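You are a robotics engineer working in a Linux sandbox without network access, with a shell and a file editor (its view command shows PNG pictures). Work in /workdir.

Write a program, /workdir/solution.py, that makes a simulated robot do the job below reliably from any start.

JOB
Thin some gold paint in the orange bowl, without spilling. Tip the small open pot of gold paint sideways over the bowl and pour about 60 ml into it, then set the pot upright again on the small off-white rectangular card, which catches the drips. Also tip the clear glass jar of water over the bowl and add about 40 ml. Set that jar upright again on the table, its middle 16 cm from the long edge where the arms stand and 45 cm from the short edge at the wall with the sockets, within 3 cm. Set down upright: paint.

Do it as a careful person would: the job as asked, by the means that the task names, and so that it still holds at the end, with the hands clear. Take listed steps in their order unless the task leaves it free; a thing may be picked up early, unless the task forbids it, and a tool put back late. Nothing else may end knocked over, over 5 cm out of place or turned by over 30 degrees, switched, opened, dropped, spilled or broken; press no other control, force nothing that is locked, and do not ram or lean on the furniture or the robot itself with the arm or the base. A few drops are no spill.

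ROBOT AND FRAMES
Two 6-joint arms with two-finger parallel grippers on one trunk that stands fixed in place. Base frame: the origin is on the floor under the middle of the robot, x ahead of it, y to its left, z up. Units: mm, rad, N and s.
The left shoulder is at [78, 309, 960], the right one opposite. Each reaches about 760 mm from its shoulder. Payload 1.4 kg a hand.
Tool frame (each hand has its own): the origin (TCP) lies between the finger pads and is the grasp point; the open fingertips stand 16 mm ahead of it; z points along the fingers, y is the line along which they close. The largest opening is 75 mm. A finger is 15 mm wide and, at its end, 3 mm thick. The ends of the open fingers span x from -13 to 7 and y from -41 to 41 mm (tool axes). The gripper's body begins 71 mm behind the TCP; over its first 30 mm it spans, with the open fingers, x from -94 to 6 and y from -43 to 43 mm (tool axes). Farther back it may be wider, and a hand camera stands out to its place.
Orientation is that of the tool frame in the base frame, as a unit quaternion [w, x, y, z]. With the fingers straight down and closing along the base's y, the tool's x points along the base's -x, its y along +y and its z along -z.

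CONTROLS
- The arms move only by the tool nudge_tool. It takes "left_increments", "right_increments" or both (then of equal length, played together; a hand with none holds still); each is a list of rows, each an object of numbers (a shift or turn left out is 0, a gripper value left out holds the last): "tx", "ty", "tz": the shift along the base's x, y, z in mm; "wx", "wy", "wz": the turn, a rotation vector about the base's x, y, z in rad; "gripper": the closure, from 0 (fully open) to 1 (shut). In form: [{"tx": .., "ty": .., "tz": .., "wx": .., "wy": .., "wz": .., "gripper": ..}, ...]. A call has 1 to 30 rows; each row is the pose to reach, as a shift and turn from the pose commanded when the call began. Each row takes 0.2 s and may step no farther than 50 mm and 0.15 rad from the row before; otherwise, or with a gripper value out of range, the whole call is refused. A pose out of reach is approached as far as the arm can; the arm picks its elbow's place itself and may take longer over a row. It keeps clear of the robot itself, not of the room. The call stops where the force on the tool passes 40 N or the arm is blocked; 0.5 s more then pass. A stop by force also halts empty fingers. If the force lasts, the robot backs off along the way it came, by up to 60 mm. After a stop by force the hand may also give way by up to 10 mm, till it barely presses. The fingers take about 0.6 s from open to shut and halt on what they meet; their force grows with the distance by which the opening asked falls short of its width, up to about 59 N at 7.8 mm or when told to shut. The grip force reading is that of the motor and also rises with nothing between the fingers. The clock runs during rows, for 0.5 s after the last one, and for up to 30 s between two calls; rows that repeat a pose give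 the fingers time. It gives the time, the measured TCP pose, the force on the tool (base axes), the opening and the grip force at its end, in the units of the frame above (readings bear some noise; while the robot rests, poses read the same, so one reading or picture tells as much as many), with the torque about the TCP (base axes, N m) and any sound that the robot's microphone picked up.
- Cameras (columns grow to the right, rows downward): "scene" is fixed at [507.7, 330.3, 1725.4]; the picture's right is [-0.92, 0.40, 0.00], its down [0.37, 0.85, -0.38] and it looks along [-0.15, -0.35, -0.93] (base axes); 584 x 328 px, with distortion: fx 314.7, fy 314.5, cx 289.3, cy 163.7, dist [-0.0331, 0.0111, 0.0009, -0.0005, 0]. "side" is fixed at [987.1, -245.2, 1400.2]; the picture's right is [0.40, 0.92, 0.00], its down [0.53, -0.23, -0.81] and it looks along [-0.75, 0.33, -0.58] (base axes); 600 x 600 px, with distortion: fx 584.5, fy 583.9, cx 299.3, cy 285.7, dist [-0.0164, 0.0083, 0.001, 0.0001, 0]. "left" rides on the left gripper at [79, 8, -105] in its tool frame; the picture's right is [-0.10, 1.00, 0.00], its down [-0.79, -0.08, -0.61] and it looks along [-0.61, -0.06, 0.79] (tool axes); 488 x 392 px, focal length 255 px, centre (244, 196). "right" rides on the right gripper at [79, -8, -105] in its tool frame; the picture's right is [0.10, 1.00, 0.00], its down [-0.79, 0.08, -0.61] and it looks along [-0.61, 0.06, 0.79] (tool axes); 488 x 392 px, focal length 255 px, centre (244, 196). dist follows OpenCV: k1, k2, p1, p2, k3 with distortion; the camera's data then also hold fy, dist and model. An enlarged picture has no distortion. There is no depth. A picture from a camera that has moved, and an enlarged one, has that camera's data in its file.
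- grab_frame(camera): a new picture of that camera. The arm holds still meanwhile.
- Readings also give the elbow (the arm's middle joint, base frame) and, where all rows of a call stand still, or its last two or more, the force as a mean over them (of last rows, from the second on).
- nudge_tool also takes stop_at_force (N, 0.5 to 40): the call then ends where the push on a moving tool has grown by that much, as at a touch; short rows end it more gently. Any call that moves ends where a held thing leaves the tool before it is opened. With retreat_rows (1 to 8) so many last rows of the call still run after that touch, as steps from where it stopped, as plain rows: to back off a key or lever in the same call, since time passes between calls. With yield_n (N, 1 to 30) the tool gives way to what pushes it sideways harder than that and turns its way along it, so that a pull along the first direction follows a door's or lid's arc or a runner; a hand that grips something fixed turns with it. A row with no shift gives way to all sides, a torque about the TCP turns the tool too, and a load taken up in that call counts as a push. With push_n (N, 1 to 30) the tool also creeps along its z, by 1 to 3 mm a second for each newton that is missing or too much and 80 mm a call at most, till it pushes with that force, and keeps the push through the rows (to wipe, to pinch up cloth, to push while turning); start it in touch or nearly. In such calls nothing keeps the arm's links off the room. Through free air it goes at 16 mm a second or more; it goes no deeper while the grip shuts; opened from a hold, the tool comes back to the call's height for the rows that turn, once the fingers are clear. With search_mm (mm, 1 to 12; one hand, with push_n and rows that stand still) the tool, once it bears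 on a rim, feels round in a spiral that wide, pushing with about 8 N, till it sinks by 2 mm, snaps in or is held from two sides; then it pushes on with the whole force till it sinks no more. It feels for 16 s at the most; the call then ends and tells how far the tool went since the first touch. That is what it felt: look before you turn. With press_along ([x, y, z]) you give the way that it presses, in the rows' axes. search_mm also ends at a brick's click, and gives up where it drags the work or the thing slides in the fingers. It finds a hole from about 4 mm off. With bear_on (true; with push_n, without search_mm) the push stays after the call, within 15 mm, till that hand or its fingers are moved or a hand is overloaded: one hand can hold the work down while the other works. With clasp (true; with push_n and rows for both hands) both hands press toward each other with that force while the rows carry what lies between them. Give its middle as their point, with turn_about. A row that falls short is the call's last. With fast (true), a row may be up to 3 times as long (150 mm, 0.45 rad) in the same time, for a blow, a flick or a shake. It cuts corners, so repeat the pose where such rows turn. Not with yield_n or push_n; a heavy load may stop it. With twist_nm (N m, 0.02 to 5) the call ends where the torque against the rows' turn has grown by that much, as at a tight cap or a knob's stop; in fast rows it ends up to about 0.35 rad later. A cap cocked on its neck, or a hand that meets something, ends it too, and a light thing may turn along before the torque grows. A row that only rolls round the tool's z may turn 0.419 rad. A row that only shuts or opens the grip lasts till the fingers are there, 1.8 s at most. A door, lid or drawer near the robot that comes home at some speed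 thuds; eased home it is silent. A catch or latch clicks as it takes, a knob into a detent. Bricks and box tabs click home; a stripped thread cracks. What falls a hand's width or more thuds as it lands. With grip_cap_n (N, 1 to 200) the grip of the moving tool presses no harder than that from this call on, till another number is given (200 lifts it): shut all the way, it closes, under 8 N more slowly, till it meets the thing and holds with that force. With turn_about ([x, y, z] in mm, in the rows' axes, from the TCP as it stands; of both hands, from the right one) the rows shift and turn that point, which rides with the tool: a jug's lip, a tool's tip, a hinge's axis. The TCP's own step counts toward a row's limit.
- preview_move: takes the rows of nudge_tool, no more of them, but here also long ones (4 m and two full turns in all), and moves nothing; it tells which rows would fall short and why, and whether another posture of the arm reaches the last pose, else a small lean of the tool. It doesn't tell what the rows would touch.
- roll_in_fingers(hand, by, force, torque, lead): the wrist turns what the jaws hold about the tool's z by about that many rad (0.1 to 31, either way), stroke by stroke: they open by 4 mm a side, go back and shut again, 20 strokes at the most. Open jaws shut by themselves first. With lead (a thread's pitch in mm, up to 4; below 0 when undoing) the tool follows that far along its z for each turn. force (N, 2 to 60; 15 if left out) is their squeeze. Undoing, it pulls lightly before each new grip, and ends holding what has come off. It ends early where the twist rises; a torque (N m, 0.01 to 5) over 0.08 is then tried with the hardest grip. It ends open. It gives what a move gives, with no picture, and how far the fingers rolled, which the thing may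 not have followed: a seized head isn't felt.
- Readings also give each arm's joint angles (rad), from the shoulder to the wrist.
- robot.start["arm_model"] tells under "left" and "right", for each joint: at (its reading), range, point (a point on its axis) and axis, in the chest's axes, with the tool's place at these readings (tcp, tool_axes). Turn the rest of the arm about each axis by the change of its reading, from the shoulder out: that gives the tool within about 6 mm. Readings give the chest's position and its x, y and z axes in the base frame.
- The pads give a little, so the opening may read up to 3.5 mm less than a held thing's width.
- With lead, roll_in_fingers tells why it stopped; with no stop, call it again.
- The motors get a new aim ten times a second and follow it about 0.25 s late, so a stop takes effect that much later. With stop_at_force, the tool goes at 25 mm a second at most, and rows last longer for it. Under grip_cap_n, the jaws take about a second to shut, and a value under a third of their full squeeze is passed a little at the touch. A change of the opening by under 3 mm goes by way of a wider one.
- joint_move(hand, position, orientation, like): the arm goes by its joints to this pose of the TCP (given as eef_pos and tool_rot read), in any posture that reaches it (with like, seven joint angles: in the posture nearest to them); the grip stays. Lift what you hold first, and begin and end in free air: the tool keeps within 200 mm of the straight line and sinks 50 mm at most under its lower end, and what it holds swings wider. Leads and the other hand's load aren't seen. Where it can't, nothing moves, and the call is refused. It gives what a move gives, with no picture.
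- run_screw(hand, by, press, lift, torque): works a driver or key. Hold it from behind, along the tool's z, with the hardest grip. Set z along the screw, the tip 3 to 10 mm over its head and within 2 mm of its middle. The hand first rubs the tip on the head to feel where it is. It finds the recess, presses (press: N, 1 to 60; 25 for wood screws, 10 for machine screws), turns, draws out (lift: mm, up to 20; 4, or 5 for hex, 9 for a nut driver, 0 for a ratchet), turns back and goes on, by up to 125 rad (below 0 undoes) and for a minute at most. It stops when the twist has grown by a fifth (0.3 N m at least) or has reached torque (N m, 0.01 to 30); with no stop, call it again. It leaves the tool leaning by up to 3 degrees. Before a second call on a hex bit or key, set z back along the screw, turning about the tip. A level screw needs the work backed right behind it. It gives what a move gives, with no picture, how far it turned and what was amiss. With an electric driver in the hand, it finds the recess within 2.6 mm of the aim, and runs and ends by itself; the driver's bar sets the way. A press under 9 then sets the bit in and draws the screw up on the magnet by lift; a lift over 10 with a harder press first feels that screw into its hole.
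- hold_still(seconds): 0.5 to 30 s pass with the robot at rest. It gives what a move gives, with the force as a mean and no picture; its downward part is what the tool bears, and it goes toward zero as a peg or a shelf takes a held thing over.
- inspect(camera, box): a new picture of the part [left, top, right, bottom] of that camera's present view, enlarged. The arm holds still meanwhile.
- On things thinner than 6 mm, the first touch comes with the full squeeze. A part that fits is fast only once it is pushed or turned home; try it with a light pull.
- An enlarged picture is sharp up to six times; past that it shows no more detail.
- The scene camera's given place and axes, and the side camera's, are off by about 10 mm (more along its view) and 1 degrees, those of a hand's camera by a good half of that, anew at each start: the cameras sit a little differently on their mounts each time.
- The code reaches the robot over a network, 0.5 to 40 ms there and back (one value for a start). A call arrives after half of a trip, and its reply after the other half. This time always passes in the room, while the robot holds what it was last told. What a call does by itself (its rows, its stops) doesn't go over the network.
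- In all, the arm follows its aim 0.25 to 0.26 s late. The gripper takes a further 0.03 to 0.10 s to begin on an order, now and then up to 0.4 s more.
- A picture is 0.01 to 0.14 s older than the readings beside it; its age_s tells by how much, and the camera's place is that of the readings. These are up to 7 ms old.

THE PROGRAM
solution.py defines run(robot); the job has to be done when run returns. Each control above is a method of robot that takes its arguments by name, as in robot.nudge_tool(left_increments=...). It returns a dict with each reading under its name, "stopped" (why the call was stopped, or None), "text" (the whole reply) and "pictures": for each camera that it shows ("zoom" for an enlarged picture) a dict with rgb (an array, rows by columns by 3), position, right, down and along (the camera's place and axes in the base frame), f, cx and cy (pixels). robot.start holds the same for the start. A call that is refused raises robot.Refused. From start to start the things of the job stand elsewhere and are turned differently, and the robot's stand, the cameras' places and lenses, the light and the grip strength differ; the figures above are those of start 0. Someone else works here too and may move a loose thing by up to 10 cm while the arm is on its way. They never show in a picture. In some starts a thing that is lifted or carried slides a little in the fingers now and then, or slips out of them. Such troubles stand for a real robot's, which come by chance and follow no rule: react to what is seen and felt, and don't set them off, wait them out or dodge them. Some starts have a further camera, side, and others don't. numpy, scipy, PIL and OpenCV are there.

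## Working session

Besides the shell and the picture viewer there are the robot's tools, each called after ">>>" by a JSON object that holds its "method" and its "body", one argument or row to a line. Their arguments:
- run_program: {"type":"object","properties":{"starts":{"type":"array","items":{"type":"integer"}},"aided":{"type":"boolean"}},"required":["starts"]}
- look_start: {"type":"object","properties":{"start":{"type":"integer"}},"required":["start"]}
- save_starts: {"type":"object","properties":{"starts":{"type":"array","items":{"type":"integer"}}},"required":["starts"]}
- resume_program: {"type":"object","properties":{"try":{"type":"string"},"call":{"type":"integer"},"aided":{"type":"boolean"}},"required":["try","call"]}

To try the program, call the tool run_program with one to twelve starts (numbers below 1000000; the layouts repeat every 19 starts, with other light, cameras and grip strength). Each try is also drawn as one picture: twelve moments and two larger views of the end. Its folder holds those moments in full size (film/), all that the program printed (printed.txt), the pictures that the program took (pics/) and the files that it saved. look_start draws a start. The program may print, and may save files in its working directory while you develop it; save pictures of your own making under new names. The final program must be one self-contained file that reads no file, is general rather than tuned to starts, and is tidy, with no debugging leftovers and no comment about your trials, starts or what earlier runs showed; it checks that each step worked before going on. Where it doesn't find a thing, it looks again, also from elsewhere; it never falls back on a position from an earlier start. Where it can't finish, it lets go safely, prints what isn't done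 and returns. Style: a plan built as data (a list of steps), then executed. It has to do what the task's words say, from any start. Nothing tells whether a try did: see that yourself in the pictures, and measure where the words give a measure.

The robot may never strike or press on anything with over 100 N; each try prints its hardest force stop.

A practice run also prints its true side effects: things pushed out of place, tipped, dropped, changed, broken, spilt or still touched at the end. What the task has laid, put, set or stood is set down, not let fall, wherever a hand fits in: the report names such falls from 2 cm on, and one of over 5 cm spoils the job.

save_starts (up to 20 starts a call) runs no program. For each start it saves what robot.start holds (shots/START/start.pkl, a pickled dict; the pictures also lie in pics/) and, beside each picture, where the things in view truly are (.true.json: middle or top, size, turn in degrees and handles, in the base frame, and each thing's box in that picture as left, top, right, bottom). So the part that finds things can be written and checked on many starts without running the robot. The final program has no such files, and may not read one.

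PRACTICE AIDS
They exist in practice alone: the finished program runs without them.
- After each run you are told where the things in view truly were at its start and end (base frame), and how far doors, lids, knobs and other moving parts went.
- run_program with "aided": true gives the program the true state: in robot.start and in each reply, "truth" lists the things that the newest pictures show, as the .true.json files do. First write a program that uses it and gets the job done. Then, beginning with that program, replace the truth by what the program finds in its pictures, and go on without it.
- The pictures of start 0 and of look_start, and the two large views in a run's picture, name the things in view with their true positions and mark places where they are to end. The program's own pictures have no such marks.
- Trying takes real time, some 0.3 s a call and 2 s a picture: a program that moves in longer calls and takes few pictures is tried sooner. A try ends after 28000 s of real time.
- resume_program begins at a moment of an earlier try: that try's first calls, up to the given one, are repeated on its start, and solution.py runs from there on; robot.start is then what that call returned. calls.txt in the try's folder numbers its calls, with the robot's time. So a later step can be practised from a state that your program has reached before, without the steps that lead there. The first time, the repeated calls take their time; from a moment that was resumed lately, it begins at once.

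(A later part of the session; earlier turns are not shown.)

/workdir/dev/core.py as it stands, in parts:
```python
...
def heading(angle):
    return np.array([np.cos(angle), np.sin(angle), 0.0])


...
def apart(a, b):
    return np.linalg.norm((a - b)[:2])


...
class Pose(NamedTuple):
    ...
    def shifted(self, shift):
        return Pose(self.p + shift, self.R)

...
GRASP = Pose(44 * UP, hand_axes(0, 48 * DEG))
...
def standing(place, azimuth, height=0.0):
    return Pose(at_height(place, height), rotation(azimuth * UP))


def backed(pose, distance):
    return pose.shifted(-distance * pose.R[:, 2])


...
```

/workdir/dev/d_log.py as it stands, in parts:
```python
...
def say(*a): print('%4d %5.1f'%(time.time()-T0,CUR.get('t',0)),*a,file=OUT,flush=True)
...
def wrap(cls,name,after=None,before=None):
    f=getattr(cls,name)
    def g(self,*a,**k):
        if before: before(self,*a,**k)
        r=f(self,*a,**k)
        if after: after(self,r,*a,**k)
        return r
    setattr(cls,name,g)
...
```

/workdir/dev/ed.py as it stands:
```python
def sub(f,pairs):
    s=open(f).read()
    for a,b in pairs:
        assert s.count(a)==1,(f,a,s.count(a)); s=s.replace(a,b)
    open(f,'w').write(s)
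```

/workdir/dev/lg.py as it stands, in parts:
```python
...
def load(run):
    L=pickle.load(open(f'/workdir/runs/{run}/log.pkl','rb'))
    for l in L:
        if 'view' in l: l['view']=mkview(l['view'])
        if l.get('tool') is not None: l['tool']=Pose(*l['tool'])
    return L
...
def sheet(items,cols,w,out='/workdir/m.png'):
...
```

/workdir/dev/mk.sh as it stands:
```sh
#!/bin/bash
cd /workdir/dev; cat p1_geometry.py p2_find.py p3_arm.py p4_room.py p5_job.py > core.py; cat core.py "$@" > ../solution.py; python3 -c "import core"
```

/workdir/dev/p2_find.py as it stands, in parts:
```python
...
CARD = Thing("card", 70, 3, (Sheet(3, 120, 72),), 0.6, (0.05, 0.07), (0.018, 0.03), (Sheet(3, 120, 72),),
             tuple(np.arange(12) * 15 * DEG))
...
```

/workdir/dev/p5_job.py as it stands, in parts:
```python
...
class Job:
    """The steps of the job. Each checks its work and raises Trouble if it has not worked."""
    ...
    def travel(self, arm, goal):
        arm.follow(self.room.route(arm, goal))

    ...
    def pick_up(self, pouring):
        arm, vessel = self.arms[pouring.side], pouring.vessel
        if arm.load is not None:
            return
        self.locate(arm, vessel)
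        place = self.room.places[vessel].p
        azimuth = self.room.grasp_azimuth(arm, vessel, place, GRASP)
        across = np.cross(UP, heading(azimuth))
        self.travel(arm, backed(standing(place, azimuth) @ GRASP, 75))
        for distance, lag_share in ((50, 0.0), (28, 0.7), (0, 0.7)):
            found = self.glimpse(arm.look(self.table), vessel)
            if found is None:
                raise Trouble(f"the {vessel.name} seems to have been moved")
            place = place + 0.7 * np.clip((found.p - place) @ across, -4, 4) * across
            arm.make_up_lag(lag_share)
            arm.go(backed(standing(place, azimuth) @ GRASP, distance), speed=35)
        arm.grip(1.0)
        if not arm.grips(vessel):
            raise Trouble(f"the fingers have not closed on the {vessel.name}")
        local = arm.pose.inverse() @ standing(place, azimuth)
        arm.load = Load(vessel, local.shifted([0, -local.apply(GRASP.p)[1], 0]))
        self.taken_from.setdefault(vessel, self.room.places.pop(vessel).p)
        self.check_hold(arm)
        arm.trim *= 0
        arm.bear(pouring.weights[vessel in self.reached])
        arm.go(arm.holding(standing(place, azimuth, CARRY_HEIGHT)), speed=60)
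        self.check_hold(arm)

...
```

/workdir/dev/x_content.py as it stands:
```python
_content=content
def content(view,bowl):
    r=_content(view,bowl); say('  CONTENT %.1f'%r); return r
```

View /workdir/m.png

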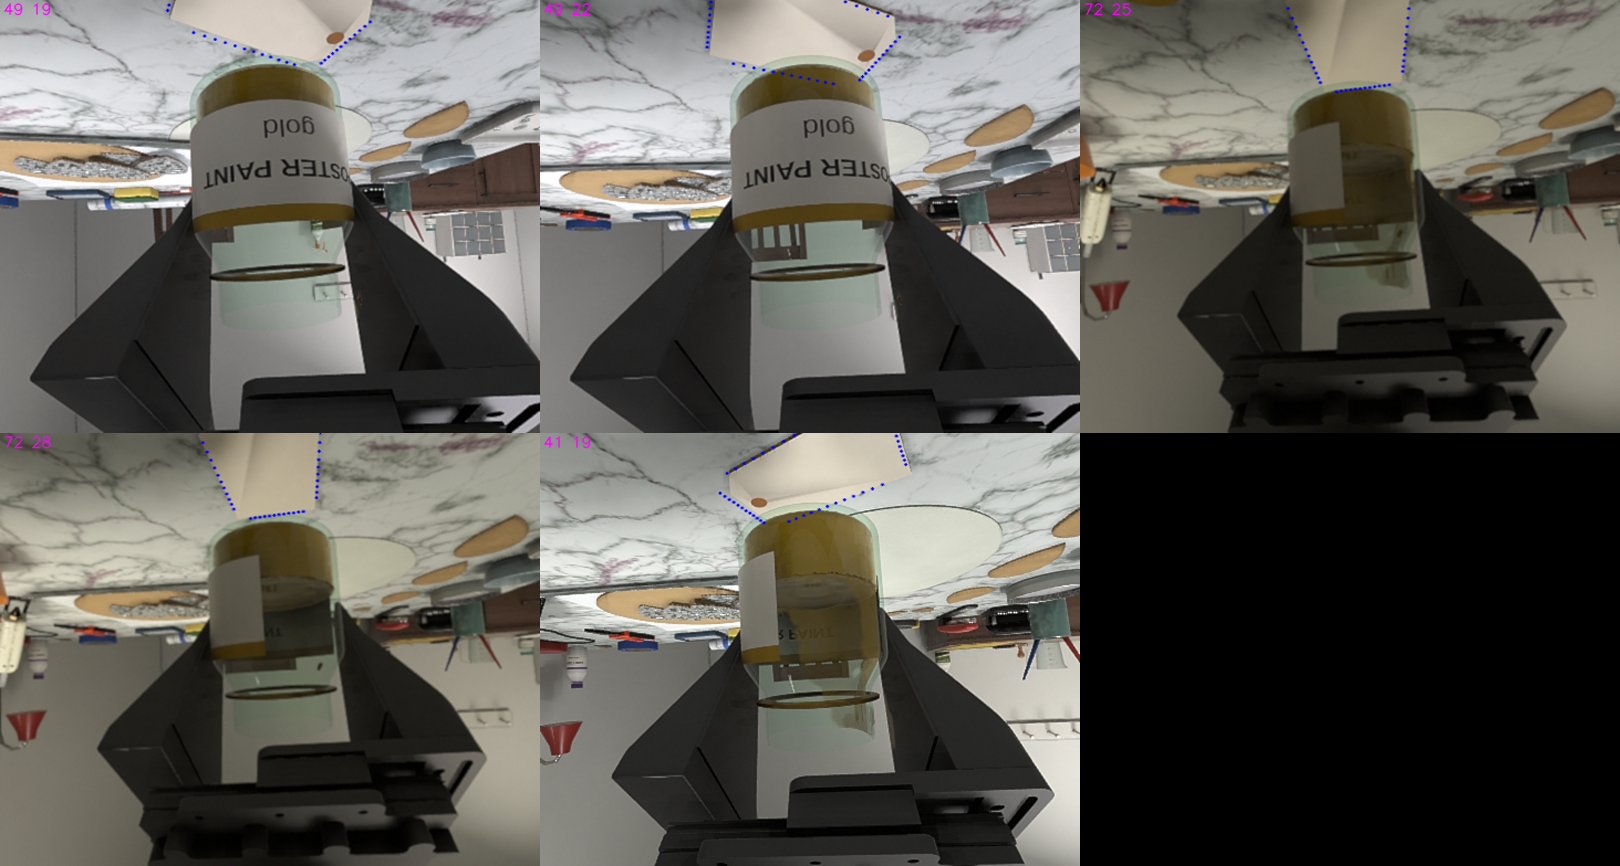

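```bash
cd /workdir/dev; cat > e4.py <<'E'
from ed import sub
sub('p5_job.py',[
("self.travel(arm, backed(standing(place, azimuth) @ GRASP, 75))","self.travel(arm, backed(standing(place, azimuth, 15) @ GRASP, 75))"),
])
E
python3 e4.py
cat > x_under.py <<'E'
_next=Job.next_pour
def next_pour(self,pouring,poured):
    r=_next(self,pouring,poured)
    if r is pouring:
        short=np.random.default_rng().choice([11,16,22]); say('PRINT forcing short by',short)
        return pouring._replace(tilt=pouring.tilt-short/pouring.ml_per_tilt)
    return r
Job.next_pour=next_pour
E
cat > x_moved.py <<'E'
SHIFTED=set()
def shove(j,thing):
    if thing not in SHIFTED:
        SHIFTED.add(thing); rng=np.random.default_rng()
        for _ in range(200):
            d=rng.uniform(25,100)*heading(rng.uniform(0,6.28)); p=j.room.places[thing].p+d
            if all(apart(p,q.p)>t.radius+thing.radius+25 for t,q in j.room.places.items() if t is not thing) and 50<(p-j.room.front.point)@j.room.front.inward<230: break
        j.room.places[thing]=j.room.places[thing].shifted(d); say('PRINT shoved belief of',thing.name,d)
wrap(Job,'locate',lambda j,r,a,t:shove(j,t))
wrap(Job,'pour',lambda j,r,p:shove(j,CARD))
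E
./mk.sh d_log.py x_content.py x_under.py
```

```text
(no output)
```

>>> {"method": "run_program", "body": {
  "starts": [42,44,46,48,52,53],
  "aided": true
}}

```text
start 42: the program ran to its end; ended at 323 s after 142 calls; force stops 0; side effects: none; picture: runs/018_start42/film.png
truly, at the start (base frame, mm): poster paint jar middle [394.0, 49.0, 793.0], turned 51.0 degrees; bead bowl middle [472.0, -87.0, 775.0], turned 14.0 degrees; cardboard gift tag middle [505.0, 191.0, 751.0], turned 114.0 degrees; rinsing jar middle [367.0, -307.0, 795.0], turned -168.0 degrees; craft table front top [445.0, 20.0, 750.0], turned -90.0 degrees; lid middle [380.0, 170.0, 757.0], turned -90.0 degrees
truly, at the end (base frame, mm): poster paint jar middle [506.0, 189.0, 795.0], turned 81.0 degrees; bead bowl middle [472.0, -87.0, 775.0], turned 14.0 degrees; cardboard gift tag middle [505.0, 191.0, 751.0], turned 114.0 degrees; rinsing jar middle [480.0, -275.0, 795.0], turned -116.0 degrees; craft table front top [445.0, 20.0, 750.0], turned -90.0 degrees
truly, parts that move: socket switch turns from 0 (shut) to 16 (open) degrees: 0 at the start, 0 to 0 on the way, 0 at the end; glue gun trigger turns from 0 (shut) to 16 (open) degrees: -0 at the start, -0 to -0 on the way, -0 at the end; glue gun stand turns from 0 (shut) to 135 (open) degrees: -0 at the start, -0 to -0 on the way, -0 at the end; glue gun switch slides from 0 (shut) to 9 (open) mm: -0 at the start, -0 to -0 on the way, -0 at the end
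The bowl's level shows about 65 ml from the paint pot.
The bowl's level shows about 46 ml from the water jar.
Done.

start 44: the program ran to its end; ended at 392 s after 185 calls; force stops 0; side effects: none; picture: runs/018_start44/film.png
truly, at the start (base frame, mm): poster paint jar middle [517.0, 79.0, 793.0], turned 90.0 degrees; bead bowl middle [487.0, -78.0, 775.0], turned 52.0 degrees; cardboard gift tag middle [467.0, 225.0, 751.0], turned -46.0 degrees; rinsing jar middle [358.0, -275.0, 795.0], turned 144.0 degrees; craft table front top [395.0, 70.0, 750.0], turned -90.0 degrees; lid middle [330.0, 220.0, 757.0], turned -90.0 degrees; plain cardboard petal middle [604.0, 575.0, 751.0], turned -76.0 degrees; glue gun stand middle [643.0, -143.0, 766.0], turned to -0.0 degrees (shut 0.0, open 135.0)
truly, at the end (base frame, mm): poster paint jar middle [468.0, 225.0, 795.0], turned 114.0 degrees; bead bowl middle [487.0, -78.0, 775.0], turned 52.0 degrees; cardboard gift tag middle [467.0, 225.0, 751.0], turned -46.0 degrees; rinsing jar middle [358.0, -277.0, 795.0], turned 140.0 degrees; craft table front top [395.0, 70.0, 750.0], turned -90.0 degrees; socket switch middle [602.0, -658.0, 920.0], turned to 0.0 degrees (shut 0.0, open 16.0); lid middle [330.0, 220.0, 757.0], turned -90.0 degrees
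truly, parts that move: glue gun stand turns from 0 (shut) to 135 (open) degrees: -0 at the start, -0 to -0 on the way, -0 at the end; socket switch turns from 0 (shut) to 16 (open) degrees: 0 at the start, 0 to 0 on the way, 0 at the end; glue gun switch slides from 0 (shut) to 9 (open) mm: -0 at the start, -0 to -0 on the way, -0 at the end; glue gun trigger turns from 0 (shut) to 16 (open) degrees: -0 at the start, -0 to -0 on the way, -0 at the end
The bowl's level shows about 62 ml from the paint pot.
The bowl's level shows about -54 ml from the water jar.
Trouble in the step 'pour 40 ml of water into the bowl': too little has reached the bowl.
The bowl's level shows about -54 ml from the water jar.
Trouble in the step 'pour 40 ml of water into the bowl': too little has reached the bowl.
The bowl's level shows about -54 ml from the water jar.
Trouble in the step 'pour 40 ml of water into the bowl': too little has reached the bowl.
The bowl's level shows about -54 ml from the water jar.
Trouble in the step 'pour 40 ml of water into the bowl': too little has reached the bowl.
The bowl's level shows about -54 ml from the water jar.
Trouble in the step 'pour 40 ml of water into the bowl': too little has reached the bowl.
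The bowl's level shows about -54 ml from the water jar.
Trouble in the step 'pour 40 ml of water into the bowl': too little has reached the bowl.
Not done: pour 40 ml of water into the bowl; set the water jar on its spot; take the right hand away.

start 46: the program ran to its end; ended at 541 s after 224 calls; force stops 0; side effects: spilled 47 ml or g; bead bowl was pushed out of place; something was spilt; picture: runs/018_start46/film.png
truly, at the start (base frame, mm): poster paint jar middle [471.0, 97.0, 793.0], turned -179.0 degrees; bead bowl middle [325.0, -58.0, 775.0], turned -77.0 degrees; cardboard gift tag middle [448.0, 259.0, 751.0], turned 61.0 degrees; rinsing jar middle [329.0, -213.0, 795.0], turned 155.0 degrees; craft table front top [395.0, 70.0, 750.0], turned -90.0 degrees; lid middle [330.0, 220.0, 757.0], turned -90.0 degrees; glue gun stand middle [643.0, -143.0, 766.0], turned to -0.0 degrees (shut 0.0, open 135.0); glue gun switch middle [675.0, -228.0, 839.0], slid to -0.0 (shut 0.0, open 9.0); loaded glue stick middle [703.0, -237.0, 868.0], turned 124.0 degrees; glue gun middle [681.0, -204.0, 778.0], turned 124.0 degrees; plain cardboard petal middle [604.0, 575.0, 751.0], turned -76.0 degrees; glue gun trigger middle [689.0, -217.0, 794.0], turned to -0.0 degrees (shut 0.0, open 16.0)
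truly, at the end (base frame, mm): poster paint jar middle [445.0, 260.0, 795.0], turned -167.0 degrees; bead bowl middle [604.0, 130.0, 25.0], turned -92.0 degrees; cardboard gift tag middle [448.0, 259.0, 751.0], turned 61.0 degrees; rinsing jar middle [348.0, -193.0, 795.0], turned 143.0 degrees; craft table front top [395.0, 70.0, 750.0], turned -90.0 degrees; lid middle [330.0, 220.0, 757.0], turned -90.0 degrees; socket switch middle [602.0, -658.0, 920.0], turned to 0.0 degrees (shut 0.0, open 16.0)
truly, parts that move: glue gun stand turns from 0 (shut) to 135 (open) degrees: -0 at the start, -0 to -0 on the way, -0 at the end; glue gun switch slides from 0 (shut) to 9 (open) mm: -0 at the start, -0 to -0 on the way, -0 at the end; glue gun trigger turns from 0 (shut) to 16 (open) degrees: -0 at the start, -0 to -0 on the way, -0 at the end; socket switch turns from 0 (shut) to 16 (open) degrees: 0 at the start, 0 to 0 on the way, 0 at the end
The bowl's level shows about 60 ml from the paint pot.
Trouble in the step 'pour 40 ml of water into the bowl': the bowl seems to have been moved.
Trouble in the step 'pour 40 ml of water into the bowl': the bowl seems to have been moved.
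Trouble in the step 'pour 40 ml of water into the bowl': the bowl is nowhere to be seen.
Trouble in the step 'pour 40 ml of water into the bowl': the bowl is nowhere to be seen.
Trouble in the step 'pour 40 ml of water into the bowl': the bowl is nowhere to be seen.
Trouble in the step 'pour 40 ml of water into the bowl': the bowl is nowhere to be seen.
Not done: pour 40 ml of water into the bowl; set the water jar on its spot; take the right hand away.

start 48: the program ran to its end; ended at 318 s after 142 calls; force stops 0; side effects: none; picture: runs/018_start48/film.png
truly, at the start (base frame, mm): poster paint jar middle [490.0, 86.0, 793.0], turned -13.0 degrees; bead bowl middle [455.0, -57.0, 775.0], turned 94.0 degrees; cardboard gift tag middle [523.0, 226.0, 751.0], turned 65.0 degrees; rinsing jar middle [415.0, -302.0, 795.0], turned 11.0 degrees; craft table front top [445.0, 70.0, 750.0], turned -90.0 degrees; lid middle [380.0, 220.0, 757.0], turned -90.0 degrees
truly, at the end (base frame, mm): poster paint jar middle [522.0, 225.0, 795.0], turned 11.0 degrees; bead bowl middle [455.0, -57.0, 775.0], turned 94.0 degrees; cardboard gift tag middle [523.0, 226.0, 751.0], turned 65.0 degrees; rinsing jar middle [480.0, -236.0, 795.0], turned 45.0 degrees; craft table front top [445.0, 70.0, 750.0], turned -90.0 degrees; lid middle [380.0, 220.0, 757.0], turned -90.0 degrees; socket switch middle [652.0, -658.0, 920.0], turned to 0.0 degrees (shut 0.0, open 16.0)
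truly, parts that move: socket switch turns from 0 (shut) to 16 (open) degrees: 0 at the start, 0 to 0 on the way, 0 at the end; glue gun trigger turns from 0 (shut) to 16 (open) degrees: -0 at the start, -0 to -0 on the way, -0 at the end; glue gun stand turns from 0 (shut) to 135 (open) degrees: -0 at the start, -0 to -0 on the way, -0 at the end; glue gun switch slides from 0 (shut) to 9 (open) mm: -0 at the start, -0 to -0 on the way, -0 at the end
The bowl's level shows about 67 ml from the paint pot.
The bowl's level shows about 43 ml from the water jar.
Done.

start 52: the program ran to its end; ended at 430 s after 172 calls; force stops 0; side effects: paint jar tipped; spilled 74 ml or g; something was spilt; picture: runs/018_start52/film.png
truly, at the start (base frame, mm): poster paint jar middle [428.0, 214.0, 793.0], turned -33.0 degrees; bead bowl middle [441.0, 29.0, 775.0], turned -14.0 degrees; cardboard gift tag middle [474.0, 327.0, 751.0], turned 62.0 degrees; rinsing jar middle [322.0, -144.0, 795.0], turned 113.0 degrees; craft table front top [395.0, 120.0, 750.0], turned -90.0 degrees; lid middle [330.0, 270.0, 757.0], turned -90.0 degrees
truly, at the end (base frame, mm): poster paint jar middle [440.0, 147.0, 780.0], turned 8.0 degrees; bead bowl middle [441.0, 24.0, 775.0], turned -14.0 degrees; cardboard gift tag middle [474.0, 327.0, 751.0], turned 62.0 degrees; rinsing jar middle [322.0, -144.0, 795.0], turned 113.0 degrees; craft table front top [395.0, 120.0, 750.0], turned -90.0 degrees; lid middle [330.0, 270.0, 757.0], turned -90.0 degrees; socket switch middle [602.0, -608.0, 920.0], turned to 0.0 degrees (shut 0.0, open 16.0)
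truly, parts that move: socket switch turns from 0 (shut) to 16 (open) degrees: 0 at the start, 0 to 0 on the way, 0 at the end; glue gun stand turns from 0 (shut) to 135 (open) degrees: -0 at the start, -0 to -0 on the way, -0 at the end; glue gun trigger turns from 0 (shut) to 16 (open) degrees: -0 at the start, -0 to -0 on the way, -0 at the end
Trouble in the step 'pick up the paint pot': the left arm stopped short: stopped in row 8 (left hand): the held thing left the tool; the commanded pose is now the measured one.
Trouble in the step 'pick up the paint pot': the paint pot is nowhere to be seen.
Trouble in the step 'pick up the paint pot': the paint pot is nowhere to be seen.
Trouble in the step 'pick up the paint pot': the paint pot is nowhere to be seen.
Trouble in the step 'pick up the paint pot': the paint pot is nowhere to be seen.
Trouble in the step 'pick up the paint pot': the paint pot is nowhere to be seen.
Not done: pick up the paint pot; pour 60 ml of paint into the bowl; set the paint pot on the card; take the left hand away; find the bowl for the water; pick up the water jar; pour 40 ml of water into the bowl; set the water jar on its spot; take the right hand away.

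start 53: the program ran to its end; ended at 367 s after 165 calls; force stops 0; side effects: none; picture: runs/018_start53/film.png
truly, at the start (base frame, mm): poster paint jar middle [512.0, 52.0, 793.0], turned -5.0 degrees; bead bowl middle [512.0, -87.0, 775.0], turned -69.0 degrees; cardboard gift tag middle [472.0, 263.0, 751.0], turned 0.0 degrees; rinsing jar middle [410.0, -266.0, 795.0], turned 162.0 degrees; craft table front top [445.0, 20.0, 750.0], turned -90.0 degrees; lid middle [380.0, 170.0, 757.0], turned -90.0 degrees
truly, at the end (base frame, mm): poster paint jar middle [472.0, 262.0, 795.0], turned 38.0 degrees; bead bowl middle [512.0, -87.0, 775.0], turned -69.0 degrees; cardboard gift tag middle [472.0, 263.0, 751.0], turned 0.0 degrees; rinsing jar middle [482.0, -275.0, 795.0], turned 136.0 degrees; craft table front top [445.0, 20.0, 750.0], turned -90.0 degrees
truly, parts that move: glue gun trigger turns from 0 (shut) to 16 (open) degrees: -0 at the start, -0 to -0 on the way, -0 at the end; glue gun stand turns from 0 (shut) to 135 (open) degrees: -0 at the start, -0 to -0 on the way, -0 at the end; socket switch turns from 0 (shut) to 16 (open) degrees: 0 at the start, 0 to 0 on the way, 0 at the end; glue gun switch slides from 0 (shut) to 9 (open) mm: -0 at the start, -0 to -0 on the way, -0 at the end
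Trouble in the step 'pour 60 ml of paint into the bowl': the bowl seems to have been moved.
Trouble in the step 'pour 60 ml of paint into the bowl': the bowl seems to have been moved.
The bowl's level shows about 58 ml from the paint pot.
The bowl's level shows about 44 ml from the water jar.
Done.
```

```bash
cd /workdir; sed -n '/grip 1.0/,$p' runs/018_start52/log.txt | head -32 | cut -c1-220; echo; grep -n "find_bowl\|pick_up" runs/018_start46/log.txt | tail -8 | cut -c1-100; awk '/paint pot.$/{f=1} f' runs/018_start46/log.txt | sed -n '20,110p' | cut -c1-200
```

```text
 242  82.8   grip 1.0 57.9 58.9 [434.9 208.9 794.1]
 246  82.8 look 9 pick_up>check_hold 6 True gap 57.9 ves [433.8 209.5 793. ] 0.0 [([428.0, 213.0, 793.0], 0)]
 250  82.8   SLIDE drop 0.6 turn 0.5 tilt 0.5 z 792.4
 252  86.0   move l 4 [435. 210. 795.] err [1.7 0.7 1.3] lat 1.3 [-0.  -0.2  0.1] F [0.2, 0.0, -5.2] 57.9
 264  89.0 STOPPED nudge_tool stopped in row 8 (left hand): the held thing left the tool; the commanded pose is now the measured one " 75.2\nright_grasp_force: 0.1\nright_joint angles: [-0.677, -0.11, 0.0, 1.733, 1.213, 
 264  89.0 PRINT Trouble in the step 'pick up the paint pot': the left arm stopped short: stopped in row 8 (left hand): the held thing left the tool; the commanded pose is now the measured one.
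 264  89.0 RECOVER
 278  91.4   move l 4 [443. 208. 883.] err [ 1.3 -0.2  1.1] lat 0.3 [-0.1 -0.4 -0. ] F [-2.1, 0.5, 1.5] 0.0
 280  92.9   grip 0.0 74.9 0.1 [442.5 207.5 883.2]
 282  95.8   move l 11 [392. 227. 933.] err [ 2.5 -0.7  1.5] lat 0.4 [-0.2 -0.2  0.4] F [2.1, -0.8, 0.5] 74.9
 288  99.2   move l 9 [376. 216. 941.] err [-0.9  0.2  0.7] lat -0.0 [-0.3 -0.2 -0.4] F [-2.8, 2.0, -1.6] 74.9
 291  99.2 look 11 pick_up>locate>look_down 7 True gap 74.9
 291  99.2   fit spot ['paint pot'] 21 [-10.1   4.7   0. ] 0.21
 291  99.2   fit spot ['paint pot'] 12 [-1.7 -9.2  0. ] 0.0
 291  99.2   fit spot ['paint pot'] 12 [12.   7.5  0. ] 0.01
 291  99.2   fit spot ['paint pot'] 12 [4.3 2.3 0. ] 0.11
 291  99.2   fit spot ['paint pot'] 12 [-1.5 -4.3  0. ] 0.02
 291  99.2 HUNT paint pot
 297 105.3   move l 16 [ 232.  503. 1017.] err [ 1.8 -0.3 -3.9] lat -1.6 [-0.4  0.5 -0.2] F [2.3, 0.2, -0.8] 74.9
 339 105.3 note {'bowl': array([447.5,  23.9]), 'water jar': array([ 329.7, -141.5]), 'card': array([480.1, 319. ])}
 377 137.4   move l 20 [346. 127. 942.] err [0.2 0.5 2.5] lat 0.5 [-0.2 -0.2  0. ] F [2.6, -0.3, 1.1] 74.9
 381 137.4 look 13 pick_up>locate>hunt>look_down 8 True gap 74.9
 382 137.4 note {'bowl': array([447.5,  23.9]), 'water jar': array([ 329.7, -141.5]), 'card': array([480.1, 319. ])}
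 388 142.2   move l 8 [344. 292. 940.] err [ 2.7 -0.6  0.2] lat -0.6 [ 0.1 -0.1  0.1] F [3.7, -1.0, 2.7] 74.9
 391 142.2 look 14 pick_up>locate>hunt>look_down 9 True gap 74.9
 391 142.2 note {'bowl': array([447.5,  23.9]), 'water jar': array([ 329.7, -141.5]), 'card': array([480.1, 319. ])}
 397 147.2   move l 9 [354. 458. 941.] err [-0.6 -0.5  1.1] lat -0.1 [ 0.2 -0.2  0.1] F [-0.8, -2.4, -2.6] 74.9
 401 147.2 look 15 pick_up>locate>hunt>look_down 10 True gap 74.9
 401 147.2 note {'bowl': array([447.5,  23.9]), 'water jar': array([ 329.7, -141.5]), 'card': array([480.1, 319. ])}
 405 150.9   move l 8 [ 230.  503. 1016.] err [-0.1 -0.7 -4.1] lat -0.5 [-0.6  0.6 -0. ] F [0.1, -0.5, -1.5] 74.9
 408 152.7   move r 6 [ 355. -461.  942.] err [ 0.3 -0.9  2.5] lat -0.6 [-0.  -0.3 -0.1] F [-3.9, 1.1, 0.8] 75.2
 411 152.7 look 16 pick_up>locate>hunt>look_down 4 True gap 75.2

39: 358 137.6 look 13 pick_up>check_hold 8 True gap 59.2 ves [471.3 105.5 866.1] 1.3 [([467.0, 99.0,
99: 750 248.9 look 30 find_bowl>locate>look_down 4 True gap 74.9
102: 761 253.4 look 31 pick_up>locate>look_down 5 True gap 74.9
106: 774 259.2 look 32 pick_up 6 True gap 74.9
109: 784 263.4 look 33 pick_up 7 True gap 74.9
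112: 792 266.9 look 34 pick_up 8 True gap 74.9
116: 806 271.8 look 35 pick_up>check_hold 9 True gap 70.7 ves [ 326.7 -209.8  795.2] 0.0 [([328.0, -
120: 821 276.7 look 37 pick_up>check_hold 10 True gap 70.7 ves [ 322.9 -211.   870.2] 0.8 [([321.0, 
 746 248.9   move r 19 [270. -94. 943.] err [ 0.4 -0.9  2.9] lat -0.9 [ 0.3  0.1 -0.3] F [-0.3, -1.5, 0.6] 74.9
 750 248.9 look 30 find_bowl>locate>look_down 4 True gap 74.9
 750 248.9   fit spot ['bowl'] 21 [-1.7  0.6  0. ] 0.98
 757 253.4   move r 7 [ 285. -215.  948.] err [ 1.5  1.8 -0.3] lat 1.1 [-0.2 -0.4  0.2] F [1.5, 2.0, 0.8] 74.9
 761 253.4 look 31 pick_up>locate>look_down 5 True gap 74.9
 761 253.4   fit spot ['water jar'] 21 [0.9 0.1 0. ] 0.58
 762 253.4   azimuth 58 radial 18
 771 259.2   move r 13 [ 300. -259.  860.] err [ 0.6 -0.6  0.9] lat -0.8 [-0.6  0.3 -0.3] F [0.4, 0.8, 1.7] 74.9
 774 259.2 look 32 pick_up 6 True gap 74.9
 774 259.2   fit glimpse ['water jar'] 21 [1.5 6.2 0. ] 0.49
 780 263.4   move r 7 [ 309. -242.  831.] err [ 0.8 -0.7  3.1] lat -1.0 [ 0.4 -0.2 -0.2] F [-0.8, -1.2, 1.9] 74.9
 784 263.4 look 33 pick_up 7 True gap 74.9
 784 263.4   fit glimpse ['water jar'] 21 [-3.6 -5.2  0. ] 0.45
 788 266.9   move r 5 [ 318. -228.  812.] err [ 0.6  0.2 -0.6] lat -0.5 [ 0.2 -0.4  0.3] F [0.4, -1.6, 1.2] 74.9
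 792 266.9 look 34 pick_up 8 True gap 74.9
 792 266.9   fit glimpse ['water jar'] 21 [-1.1 -1.   0. ] 0.66
 798 270.5   move r 6 [ 326. -211.  793.] err [-3.  -1.  -1.5] lat 2.1 [-0.2  0.6 -0.2] F [-2.5, -0.4, 2.8] 74.9
 801 271.8   grip 1.0 70.7 49.3 [ 326.1 -211.2  793.1]
 806 271.8 look 35 pick_up>check_hold 9 True gap 70.7 ves [ 326.7 -209.8  795.2] 0.0 [([328.0, -212.0, 795.0], 0)]
 810 271.8   SLIDE drop -0.8 turn 0.5 tilt 0.5 z 796.1
 813 274.6   move r 4 [ 326. -211.  794.] err [-2.  -0.7 -0.7] lat 1.4 [-0.1  0.5 -0.1] F [-0.8, -0.1, -3.9] 70.7
 818 276.7   move r 8 [ 322. -212.  868.] err [-5.4 -0.9 -4.5] lat 4.1 [-0.2  0.8 -0. ] F [0.3, 0.1, -4.7] 70.7
 821 276.7 look 37 pick_up>check_hold 10 True gap 70.7 ves [ 322.9 -211.   870.2] 0.8 [([321.0, -217.0, 837.0], 2)]
 826 276.7   SLIDE drop -2.8 turn 5.0 tilt 4.5 z 873.2
 831 280.7   move r 5 [ 379. -139.  868.] err [-4.9 -1.9 -1.3] lat 3.3 [-0.2  0.6 -0.2] F [-3.3, -1.7, -2.4] 70.7
 834 280.7 look 39 pour>gauge>check_hold 11 True gap 70.7 ves [ 379.5 -137.6  872.8] 0.8 [([375.0, -146.0, 836.0], 6)]
 839 280.7   SLIDE drop -2.4 turn -0.5 tilt 1.2 z 875.2
 839 280.7   fit spot ['bowl'] 21 [ 0.2 -0.3  0. ] 0.95
 839 280.7   CONTENT 62.3
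 839 280.7 PRINT forcing short by 22
 840 280.7   stance [55.1 45. ] radial 43
 845 284.7   move r 5 [325. -72. 864.] err [-0.5 -3.6 -4. ] lat -1.7 [-0.7  0.8  0.1] F [4.1, 0.7, -3.2] 70.7
 857 288.1   move r 14 [328. -92. 876.] err [-2.5  3.2  1. ] lat 2.7 [ 1.7  0.2 -0. ] F [-1.5, -4.6, -3.2] 70.7
 861 288.1 look 41 pour>let_flow>aim_at_bowl>check_hold 12 True gap 70.7 ves [327.5 -84.2 880.7] 43.2 [([328.0, -117.0, 853.0], 46)]
 868 288.1   SLIDE drop 1.4 turn 4.5 tilt 40.1 z 880.1
 868 288.1   fit spot ['bowl'] 21 [-18.4  20.5   0. ] 0.34
 868 288.1   fit spot ['bowl'] 12 [ 1.5 12.6  0. ] 0.98
 868 288.1   fit spot ['bowl'] 12 [ -3.  -11.6   0. ] 0.24
 868 288.1   fit spot ['bowl'] 12 [-5.8  9.4  0. ] 0.32
 868 288.1 PRINT Trouble in the step 'pour 40 ml of water into the bowl': the bowl seems to have been moved.
 868 288.1 RECOVER
 887 294.8   move r 10 [325. -88. 866.] err [-1.8 -1.5 -2.5] lat 0.4 [-1.1  0.9  0.3] F [2.0, 3.0, -2.4] 70.7
 892 296.9   move r 7 [331. -81. 871.] err [-2.9 -0.5  2.5] lat 2.1 [-0.5  0.2 -0.3] F [-0.9, -0.1, -0.1] 70.4
 896 296.9 look 43 pour>gauge>check_hold 13 True gap 70.4 ves [331.9 -79.6 877.2] 0.6 [([326.0, -91.0, 840.0], 9)]
 899 296.9   SLIDE drop -3.0 turn 1.5 tilt 1.0 z 880.3
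 899 296.9   fit spot ['bowl'] 21 [ 0.6 -0.6  0. ] 0.9
 899 296.9   CONTENT 66.8
 899 296.9 PRINT forcing short by 11
 900 296.9   stance [66.2 45. ] radial 54
 939 300.8 SOUND ['heard: thud, thud']
 939 300.8   move r 5 [283. -11. 866.] err [-2.8 -4.   0.3] lat 1.1 [-0.2  0.1  0.1] F [-2.2, -4.3, -1.6] 70.4
1061 304.2   move r 14 [296. -29. 872.] err [-0.8  4.  -1.4] lat 2.1 [ 1.6  0.7 -0.4] F [-1.0, -2.7, -4.1] 70.4
1066 304.2 look 45 pour>let_flow>aim_at_bowl>check_hold 14 True gap 70.4 ves [294.4 -21.3 877.5] 43.3 [([299.0, -58.0, 850.0], 50)]
1074 304.2   SLIDE drop -1.6 turn 5.0 tilt 39.9 z 879.1
1074 304.2   fit spot ['bowl'] 21 [16.1 -3.9  0. ] 0.23
1074 304.2   fit glimpse ['bowl'] 21 [16.1 -3.9  0. ] 0.23
1074 304.2 PRINT Trouble in the step 'pour 40 ml of water into the bowl': the bowl seems to have been moved.
1074 304.2 RECOVER
1088 311.1   move r 10 [291. -24. 862.] err [-2.1 -0.8 -2.4] lat 1.5 [-1.1  0.4  0.3] F [1.9, 4.3, -2.8] 70.4
1088 311.1 HUNT bowl
1097 315.3   move r 17 [ 427. -375.  928.] err [-3.1  0.7 -6.5] lat 0.1 [0.2 1.2 0.2] F [-1.2, 0.9, -4.2] 69.8
1169 315.3 note {'card': array([453.2, 267.6]), 'paint pot': array([447.8, 268.2])}
1239 350.1   move l 20 [339. 127. 942.] err [-1.2  2.3  1.8] lat 1.3 [-0.   0.2  0.1] F [-0.6, 1.2, -0.3] 74.9
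1246 350.1 look 48 pour>gauge>hunt>look_down 17 True gap 74.9
1247 350.1 note {'card': array([453.2, 267.6]), 'paint pot': array([447.8, 268.2])}
1255 354.7   move l 8 [338. 290. 940.] err [ 2.  -0.5  0. ] lat -0.4 [ 0.   0.1 -0.1] F [3.0, -1.5, 1.8] 74.9
1260 354.7 look 49 pour>gauge>hunt>look_down 18 True gap 74.9
1260 354.7 note {'card': array([453.2, 267.6]), 'paint pot': array([447.8, 268.2])}
1271 359.3   move l 9 [349. 456. 940.] err [-1.8 -1.1 -0.3] lat -0.2 [ 0.1  0.2 -0.1] F [-3.3, -1.5, -1.4] 74.9
1275 359.3 look 50 pour>gauge>hunt>look_down 19 True gap 74.9
1275 359.3 note {'card': array([453.2, 267.6]), 'paint pot': array([447.8, 268.2])}
1283 363.1   move l 8 [ 231.  502. 1015.] err [ 0.5 -0.5 -4.6] lat -0.9 [-0.4  0.5  0. ] F [1.1, -0.3, -1.7] 74.9
1283 363.1 PRINT Trouble in the step 'pour 40 ml of water into the bowl': the bowl is nowhere to be seen.
1283 363.1 RECOVER
1291 367.1   move r 7 [ 428. -376.  869.] err [-1.2  0.2  5. ] lat 0.0 [0.  0.1 0.1] F [0.7, -0.1, -0.2] 69.8
1291 367.1 HUNT bowl
1295 368.5   move r 4 [ 427. -376.  929.] err [-3.  -0.1 -5.1] lat -0.6 [0.2 1.1 0.1] F [0.4, 1.6, -4.6] 69.8
1348 368.5 note {'card': array([453.4, 267.8]), 'paint pot': array([447.8, 268.2])}
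1409 399.6   move l 20 [340. 127. 943.] err [-0.2  2.5  2.6] lat 2.1 [-0.1 -0.   0.3] F [1.0, -0.1, 0.3] 74.9
1417 399.6 look 52 pour>gauge>hunt>look_down 20 True gap 74.9
1417 399.6 note {'card': array([453.4, 267.8]), 'paint pot': array([447.8, 268.2])}
1426 403.8   move l 8 [338. 290. 941.] err [ 0.9 -0.6 -0. ] lat -0.6 [-0.2  0.4 -0.3] F [3.3, 0.3, 0.5] 74.9
1431 403.8 look 53 pour>gauge>hunt>look_down 21 True gap 74.9
1431 403.8 note {'card': array([453.4, 267.8]), 'paint pot': array([447.8, 268.2])}
1441 408.2   move l 9 [349. 454. 940.] err [-1.4 -3.1 -0.1] lat -2.1 [ 0.   0.2 -0.3] F [-5.4, -2.7, -1.4] 74.9
1445 408.2 look 54 pour>gauge>hunt>look_down 22 True gap 74.9
1445 408.2 note {'card': array([453.4, 267.8]), 'paint pot': array([447.8, 268.2])}
1456 412.2   move l 8 [ 230.  502. 1019.] err [-0.5 -0.7 -1. ] lat -0.2 [-0.3  0.6 -0. ] F [1.9, 0.1, -1.1] 74.9
1456 412.2 PRINT Trouble in the step 'pour 40 ml of water into the bowl': the bowl is nowhere to be seen.
1456 412.2 RECOVER
1465 416.2   move r 7 [ 428. -377.  868.] err [-0.8 -0.4  4.1] lat -0.5 [ 0.1  0.3 -0. ] F [-0.4, 0.0, -0.8] 69.8
```

View /workdir/runs/018_start46/film.png

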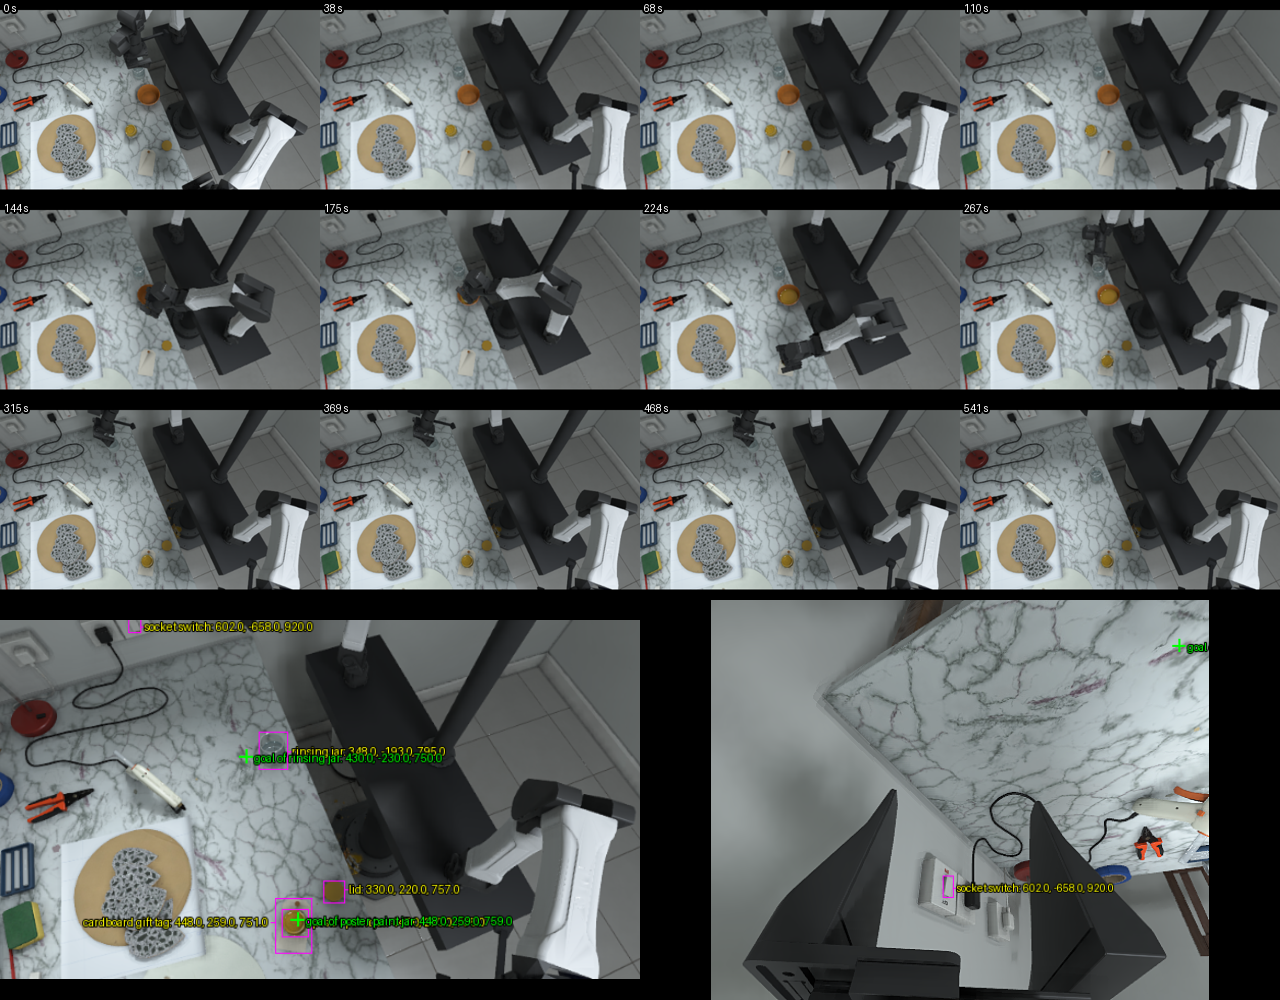

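```bash
cd /workdir/dev; cat > t_a.py <<'E'
from lg import *
L=load('018_start46'); items=[]
for i in (35,37,39,41): items.append((i,L[i]['view'].rgb.copy()))
for i in (36,38,40,42):
    l=L[i]; items.append((i,l['view'].rgb.copy()))
L=load('018_start44')
for i,l in enumerate(L):
    if l['tag'].endswith('gauge>check_hold') and l['side']=='right' and len(items)<12: items.append((f'44 {i}',l['view'].rgb.copy()))
sheet(items,4,420)
E
python3 t_a.py; grep -E "POURED|CONTENT|PRINT|stance" ../runs/018_start{42,44,48,53}/log.txt | cut -c17-150
```

```text
t42/log.txt: 280  91.5   CONTENT 0.0
t42/log.txt: 280  91.5 PRINT forcing short by 11
t42/log.txt: 282  91.5   stance [-6.8 45. ] radial -43
t42/log.txt: 377 125.7   POURED paint pot asked 77.0 got 77.0
t42/log.txt: 389 128.1   CONTENT 56.4
t42/log.txt: 390 128.1   stance [-7.3 45. ] radial -43
t42/log.txt: 474 161.4   POURED paint pot asked 79.8 got 79.3
t42/log.txt: 487 164.2   CONTENT 64.6
t42/log.txt: 487 164.2 PRINT The bowl's level shows about 65 ml from the paint pot.
t42/log.txt: 666 238.8   CONTENT 55.2
t42/log.txt: 666 238.8 PRINT forcing short by 16
t42/log.txt: 666 238.8   stance [ 27.4 -45. ] radial 27
t42/log.txt: 860 266.1   POURED water jar asked 65.5 got 65.1
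t42/log.txt: 875 268.2   CONTENT 66.8
t42/log.txt: 876 268.2   stance [ 15.6 -45. ] radial 28
t42/log.txt:1022 295.6   POURED water jar asked 69.3 got 69.1
t42/log.txt:1036 297.8   CONTENT 101.0
t42/log.txt:1036 297.8 PRINT The bowl's level shows about 46 ml from the water jar.
t42/log.txt:1083 323.3 PRINT Done.
t44/log.txt: 269  91.3   CONTENT 0.0
t44/log.txt: 269  91.3 PRINT forcing short by 22
t44/log.txt: 271  91.3   stance [-5.5 45. ] radial -41
t44/log.txt: 391 123.5   POURED paint pot asked 72.7 got 72.3
t44/log.txt: 405 126.2   CONTENT 40.8
t44/log.txt: 406 126.2   stance [-5.5 45. ] radial -41
t44/log.txt: 549 160.1   POURED paint pot asked 80.4 got 80.3
t44/log.txt: 568 162.8   CONTENT 62.3
t44/log.txt: 568 162.8 PRINT The bowl's level shows about 62 ml from the paint pot.
t44/log.txt: 789 239.0   CONTENT 54.0
t44/log.txt: 789 239.0 PRINT forcing short by 16
t44/log.txt: 789 239.0   stance [ 15.6 -45. ] radial 28
t44/log.txt: 969 265.6   POURED water jar asked 65.5 got 65.4
t44/log.txt: 982 267.6   CONTENT 73.7
t44/log.txt: 982 267.6   stance [ 16. -45.] radial 28
t44/log.txt:1110 295.0   POURED water jar asked 69.5 got 68.9
t44/log.txt:1122 297.2   CONTENT 0.0
t44/log.txt:1122 297.2   stance [ 16.2 -45. ] radial 28
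t44/log.txt:1269 325.1   POURED water jar asked 71.2 got 70.9
t44/log.txt:1282 327.4   CONTENT 0.0
t44/log.txt:1282 327.4 PRINT The bowl's level shows about -54 ml from the water jar.
t44/log.txt:1282 327.4 PRINT Trouble in the step 'pour 40 ml of water into the bowl': too little has reached the bowl.
t44/log.txt:1303 334.9   CONTENT 0.0
t44/log.txt:1303 334.9 PRINT The bowl's level shows about -54 ml from the water jar.
t44/log.txt:1303 334.9 PRINT Trouble in the step 'pour 40 ml of water into the bowl': too little has reached the bowl.
t44/log.txt:1325 342.4   CONTENT 0.0
t44/log.txt:1325 342.4 PRINT The bowl's level shows about -54 ml from the water jar.
t44/log.txt:1325 342.4 PRINT Trouble in the step 'pour 40 ml of water into the bowl': too little has reached the bowl.
t44/log.txt:1345 350.1   CONTENT 0.0
t44/log.txt:1345 350.1 PRINT The bowl's level shows about -54 ml from the water jar.
t44/log.txt:1345 350.1 PRINT Trouble in the step 'pour 40 ml of water into the bowl': too little has reached the bowl.
t44/log.txt:1365 357.6   CONTENT 0.0
t44/log.txt:1365 357.6 PRINT The bowl's level shows about -54 ml from the water jar.
t44/log.txt:1365 357.6 PRINT Trouble in the step 'pour 40 ml of water into the bowl': too little has reached the bowl.
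t44/log.txt:1385 365.0   CONTENT 0.0
t44/log.txt:1385 365.0 PRINT The bowl's level shows about -54 ml from the water jar.
t44/log.txt:1385 365.0 PRINT Trouble in the step 'pour 40 ml of water into the bowl': too little has reached the bowl.
t44/log.txt:1433 392.0 PRINT Not done: pour 40 ml of water into the bowl; set the water jar on its spot; take the right hand away.
t48/log.txt: 265  89.9   CONTENT 0.0
t48/log.txt: 265  89.9 PRINT forcing short by 11
t48/log.txt: 266  89.9   stance [-65.7 -45. ] radial -42
t48/log.txt: 363 123.7   POURED paint pot asked 77.0 got 77.3
t48/log.txt: 373 126.2   CONTENT 52.8
t48/log.txt: 374 126.2   stance [-77.6 -45. ] radial -42
t48/log.txt: 466 159.1   POURED paint pot asked 80.6 got 80.1
t48/log.txt: 479 161.8   CONTENT 66.8
t48/log.txt: 479 161.8 PRINT The bowl's level shows about 67 ml from the paint pot.
t48/log.txt: 655 233.9   CONTENT 57.6
t48/log.txt: 655 233.9 PRINT forcing short by 22
t48/log.txt: 656 233.9   stance [43.4 45. ] radial 31
t48/log.txt: 857 262.3   POURED water jar asked 64.2 got 64.1
t48/log.txt: 875 264.2   CONTENT 73.7
t48/log.txt: 876 264.2   stance [43.3 45. ] radial 31
t48/log.txt:1020 291.7   POURED water jar asked 69.0 got 68.6
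t48/log.txt:1032 293.9   CONTENT 101.0
t48/log.txt:1032 293.9 PRINT The bowl's level shows about 43 ml from the water jar.
t48/log.txt:1079 317.6 PRINT Done.
t53/log.txt: 277  91.4   CONTENT 0.0
t53/log.txt: 277  91.4 PRINT forcing short by 11
t53/log.txt: 279  91.4   stance [-76.2 -45. ] radial -40
t53/log.txt: 377 125.1   POURED paint pot asked 77.0 got 76.8
t53/log.txt: 394 127.2 PRINT Trouble in the step 'pour 60 ml of paint into the bowl': the bowl seems to have been moved.
t53/log.txt: 417 135.4 PRINT Trouble in the step 'pour 60 ml of paint into the bowl': the bowl seems to have been moved.
t53/log.txt: 565 181.7   CONTENT 51.6
t53/log.txt: 567 181.7   stance [ 7.8 45. ] radial -40
t53/log.txt: 688 215.4   POURED paint pot asked 80.6 got 80.6
t53/log.txt: 705 218.4   CONTENT 57.6
t53/log.txt: 705 218.4 PRINT The bowl's level shows about 58 ml from the paint pot.
t53/log.txt: 874 284.2   CONTENT 58.8
t53/log.txt: 874 284.2 PRINT forcing short by 16
t53/log.txt: 875 284.2   stance [ 12.1 -45. ] radial 24
t53/log.txt:1034 309.6   POURED water jar asked 65.5 got 65.2
t53/log.txt:1052 311.6   CONTENT 66.8
t53/log.txt:1053 311.6   stance [ 12.3 -45. ] radial 24
t53/log.txt:1188 338.6   POURED water jar asked 69.4 got 69.3
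t53/log.txt:1203 340.6   CONTENT 103.0
t53/log.txt:1203 340.6 PRINT The bowl's level shows about 44 ml from the water jar.
t53/log.txt:1260 366.6 PRINT Done.
```

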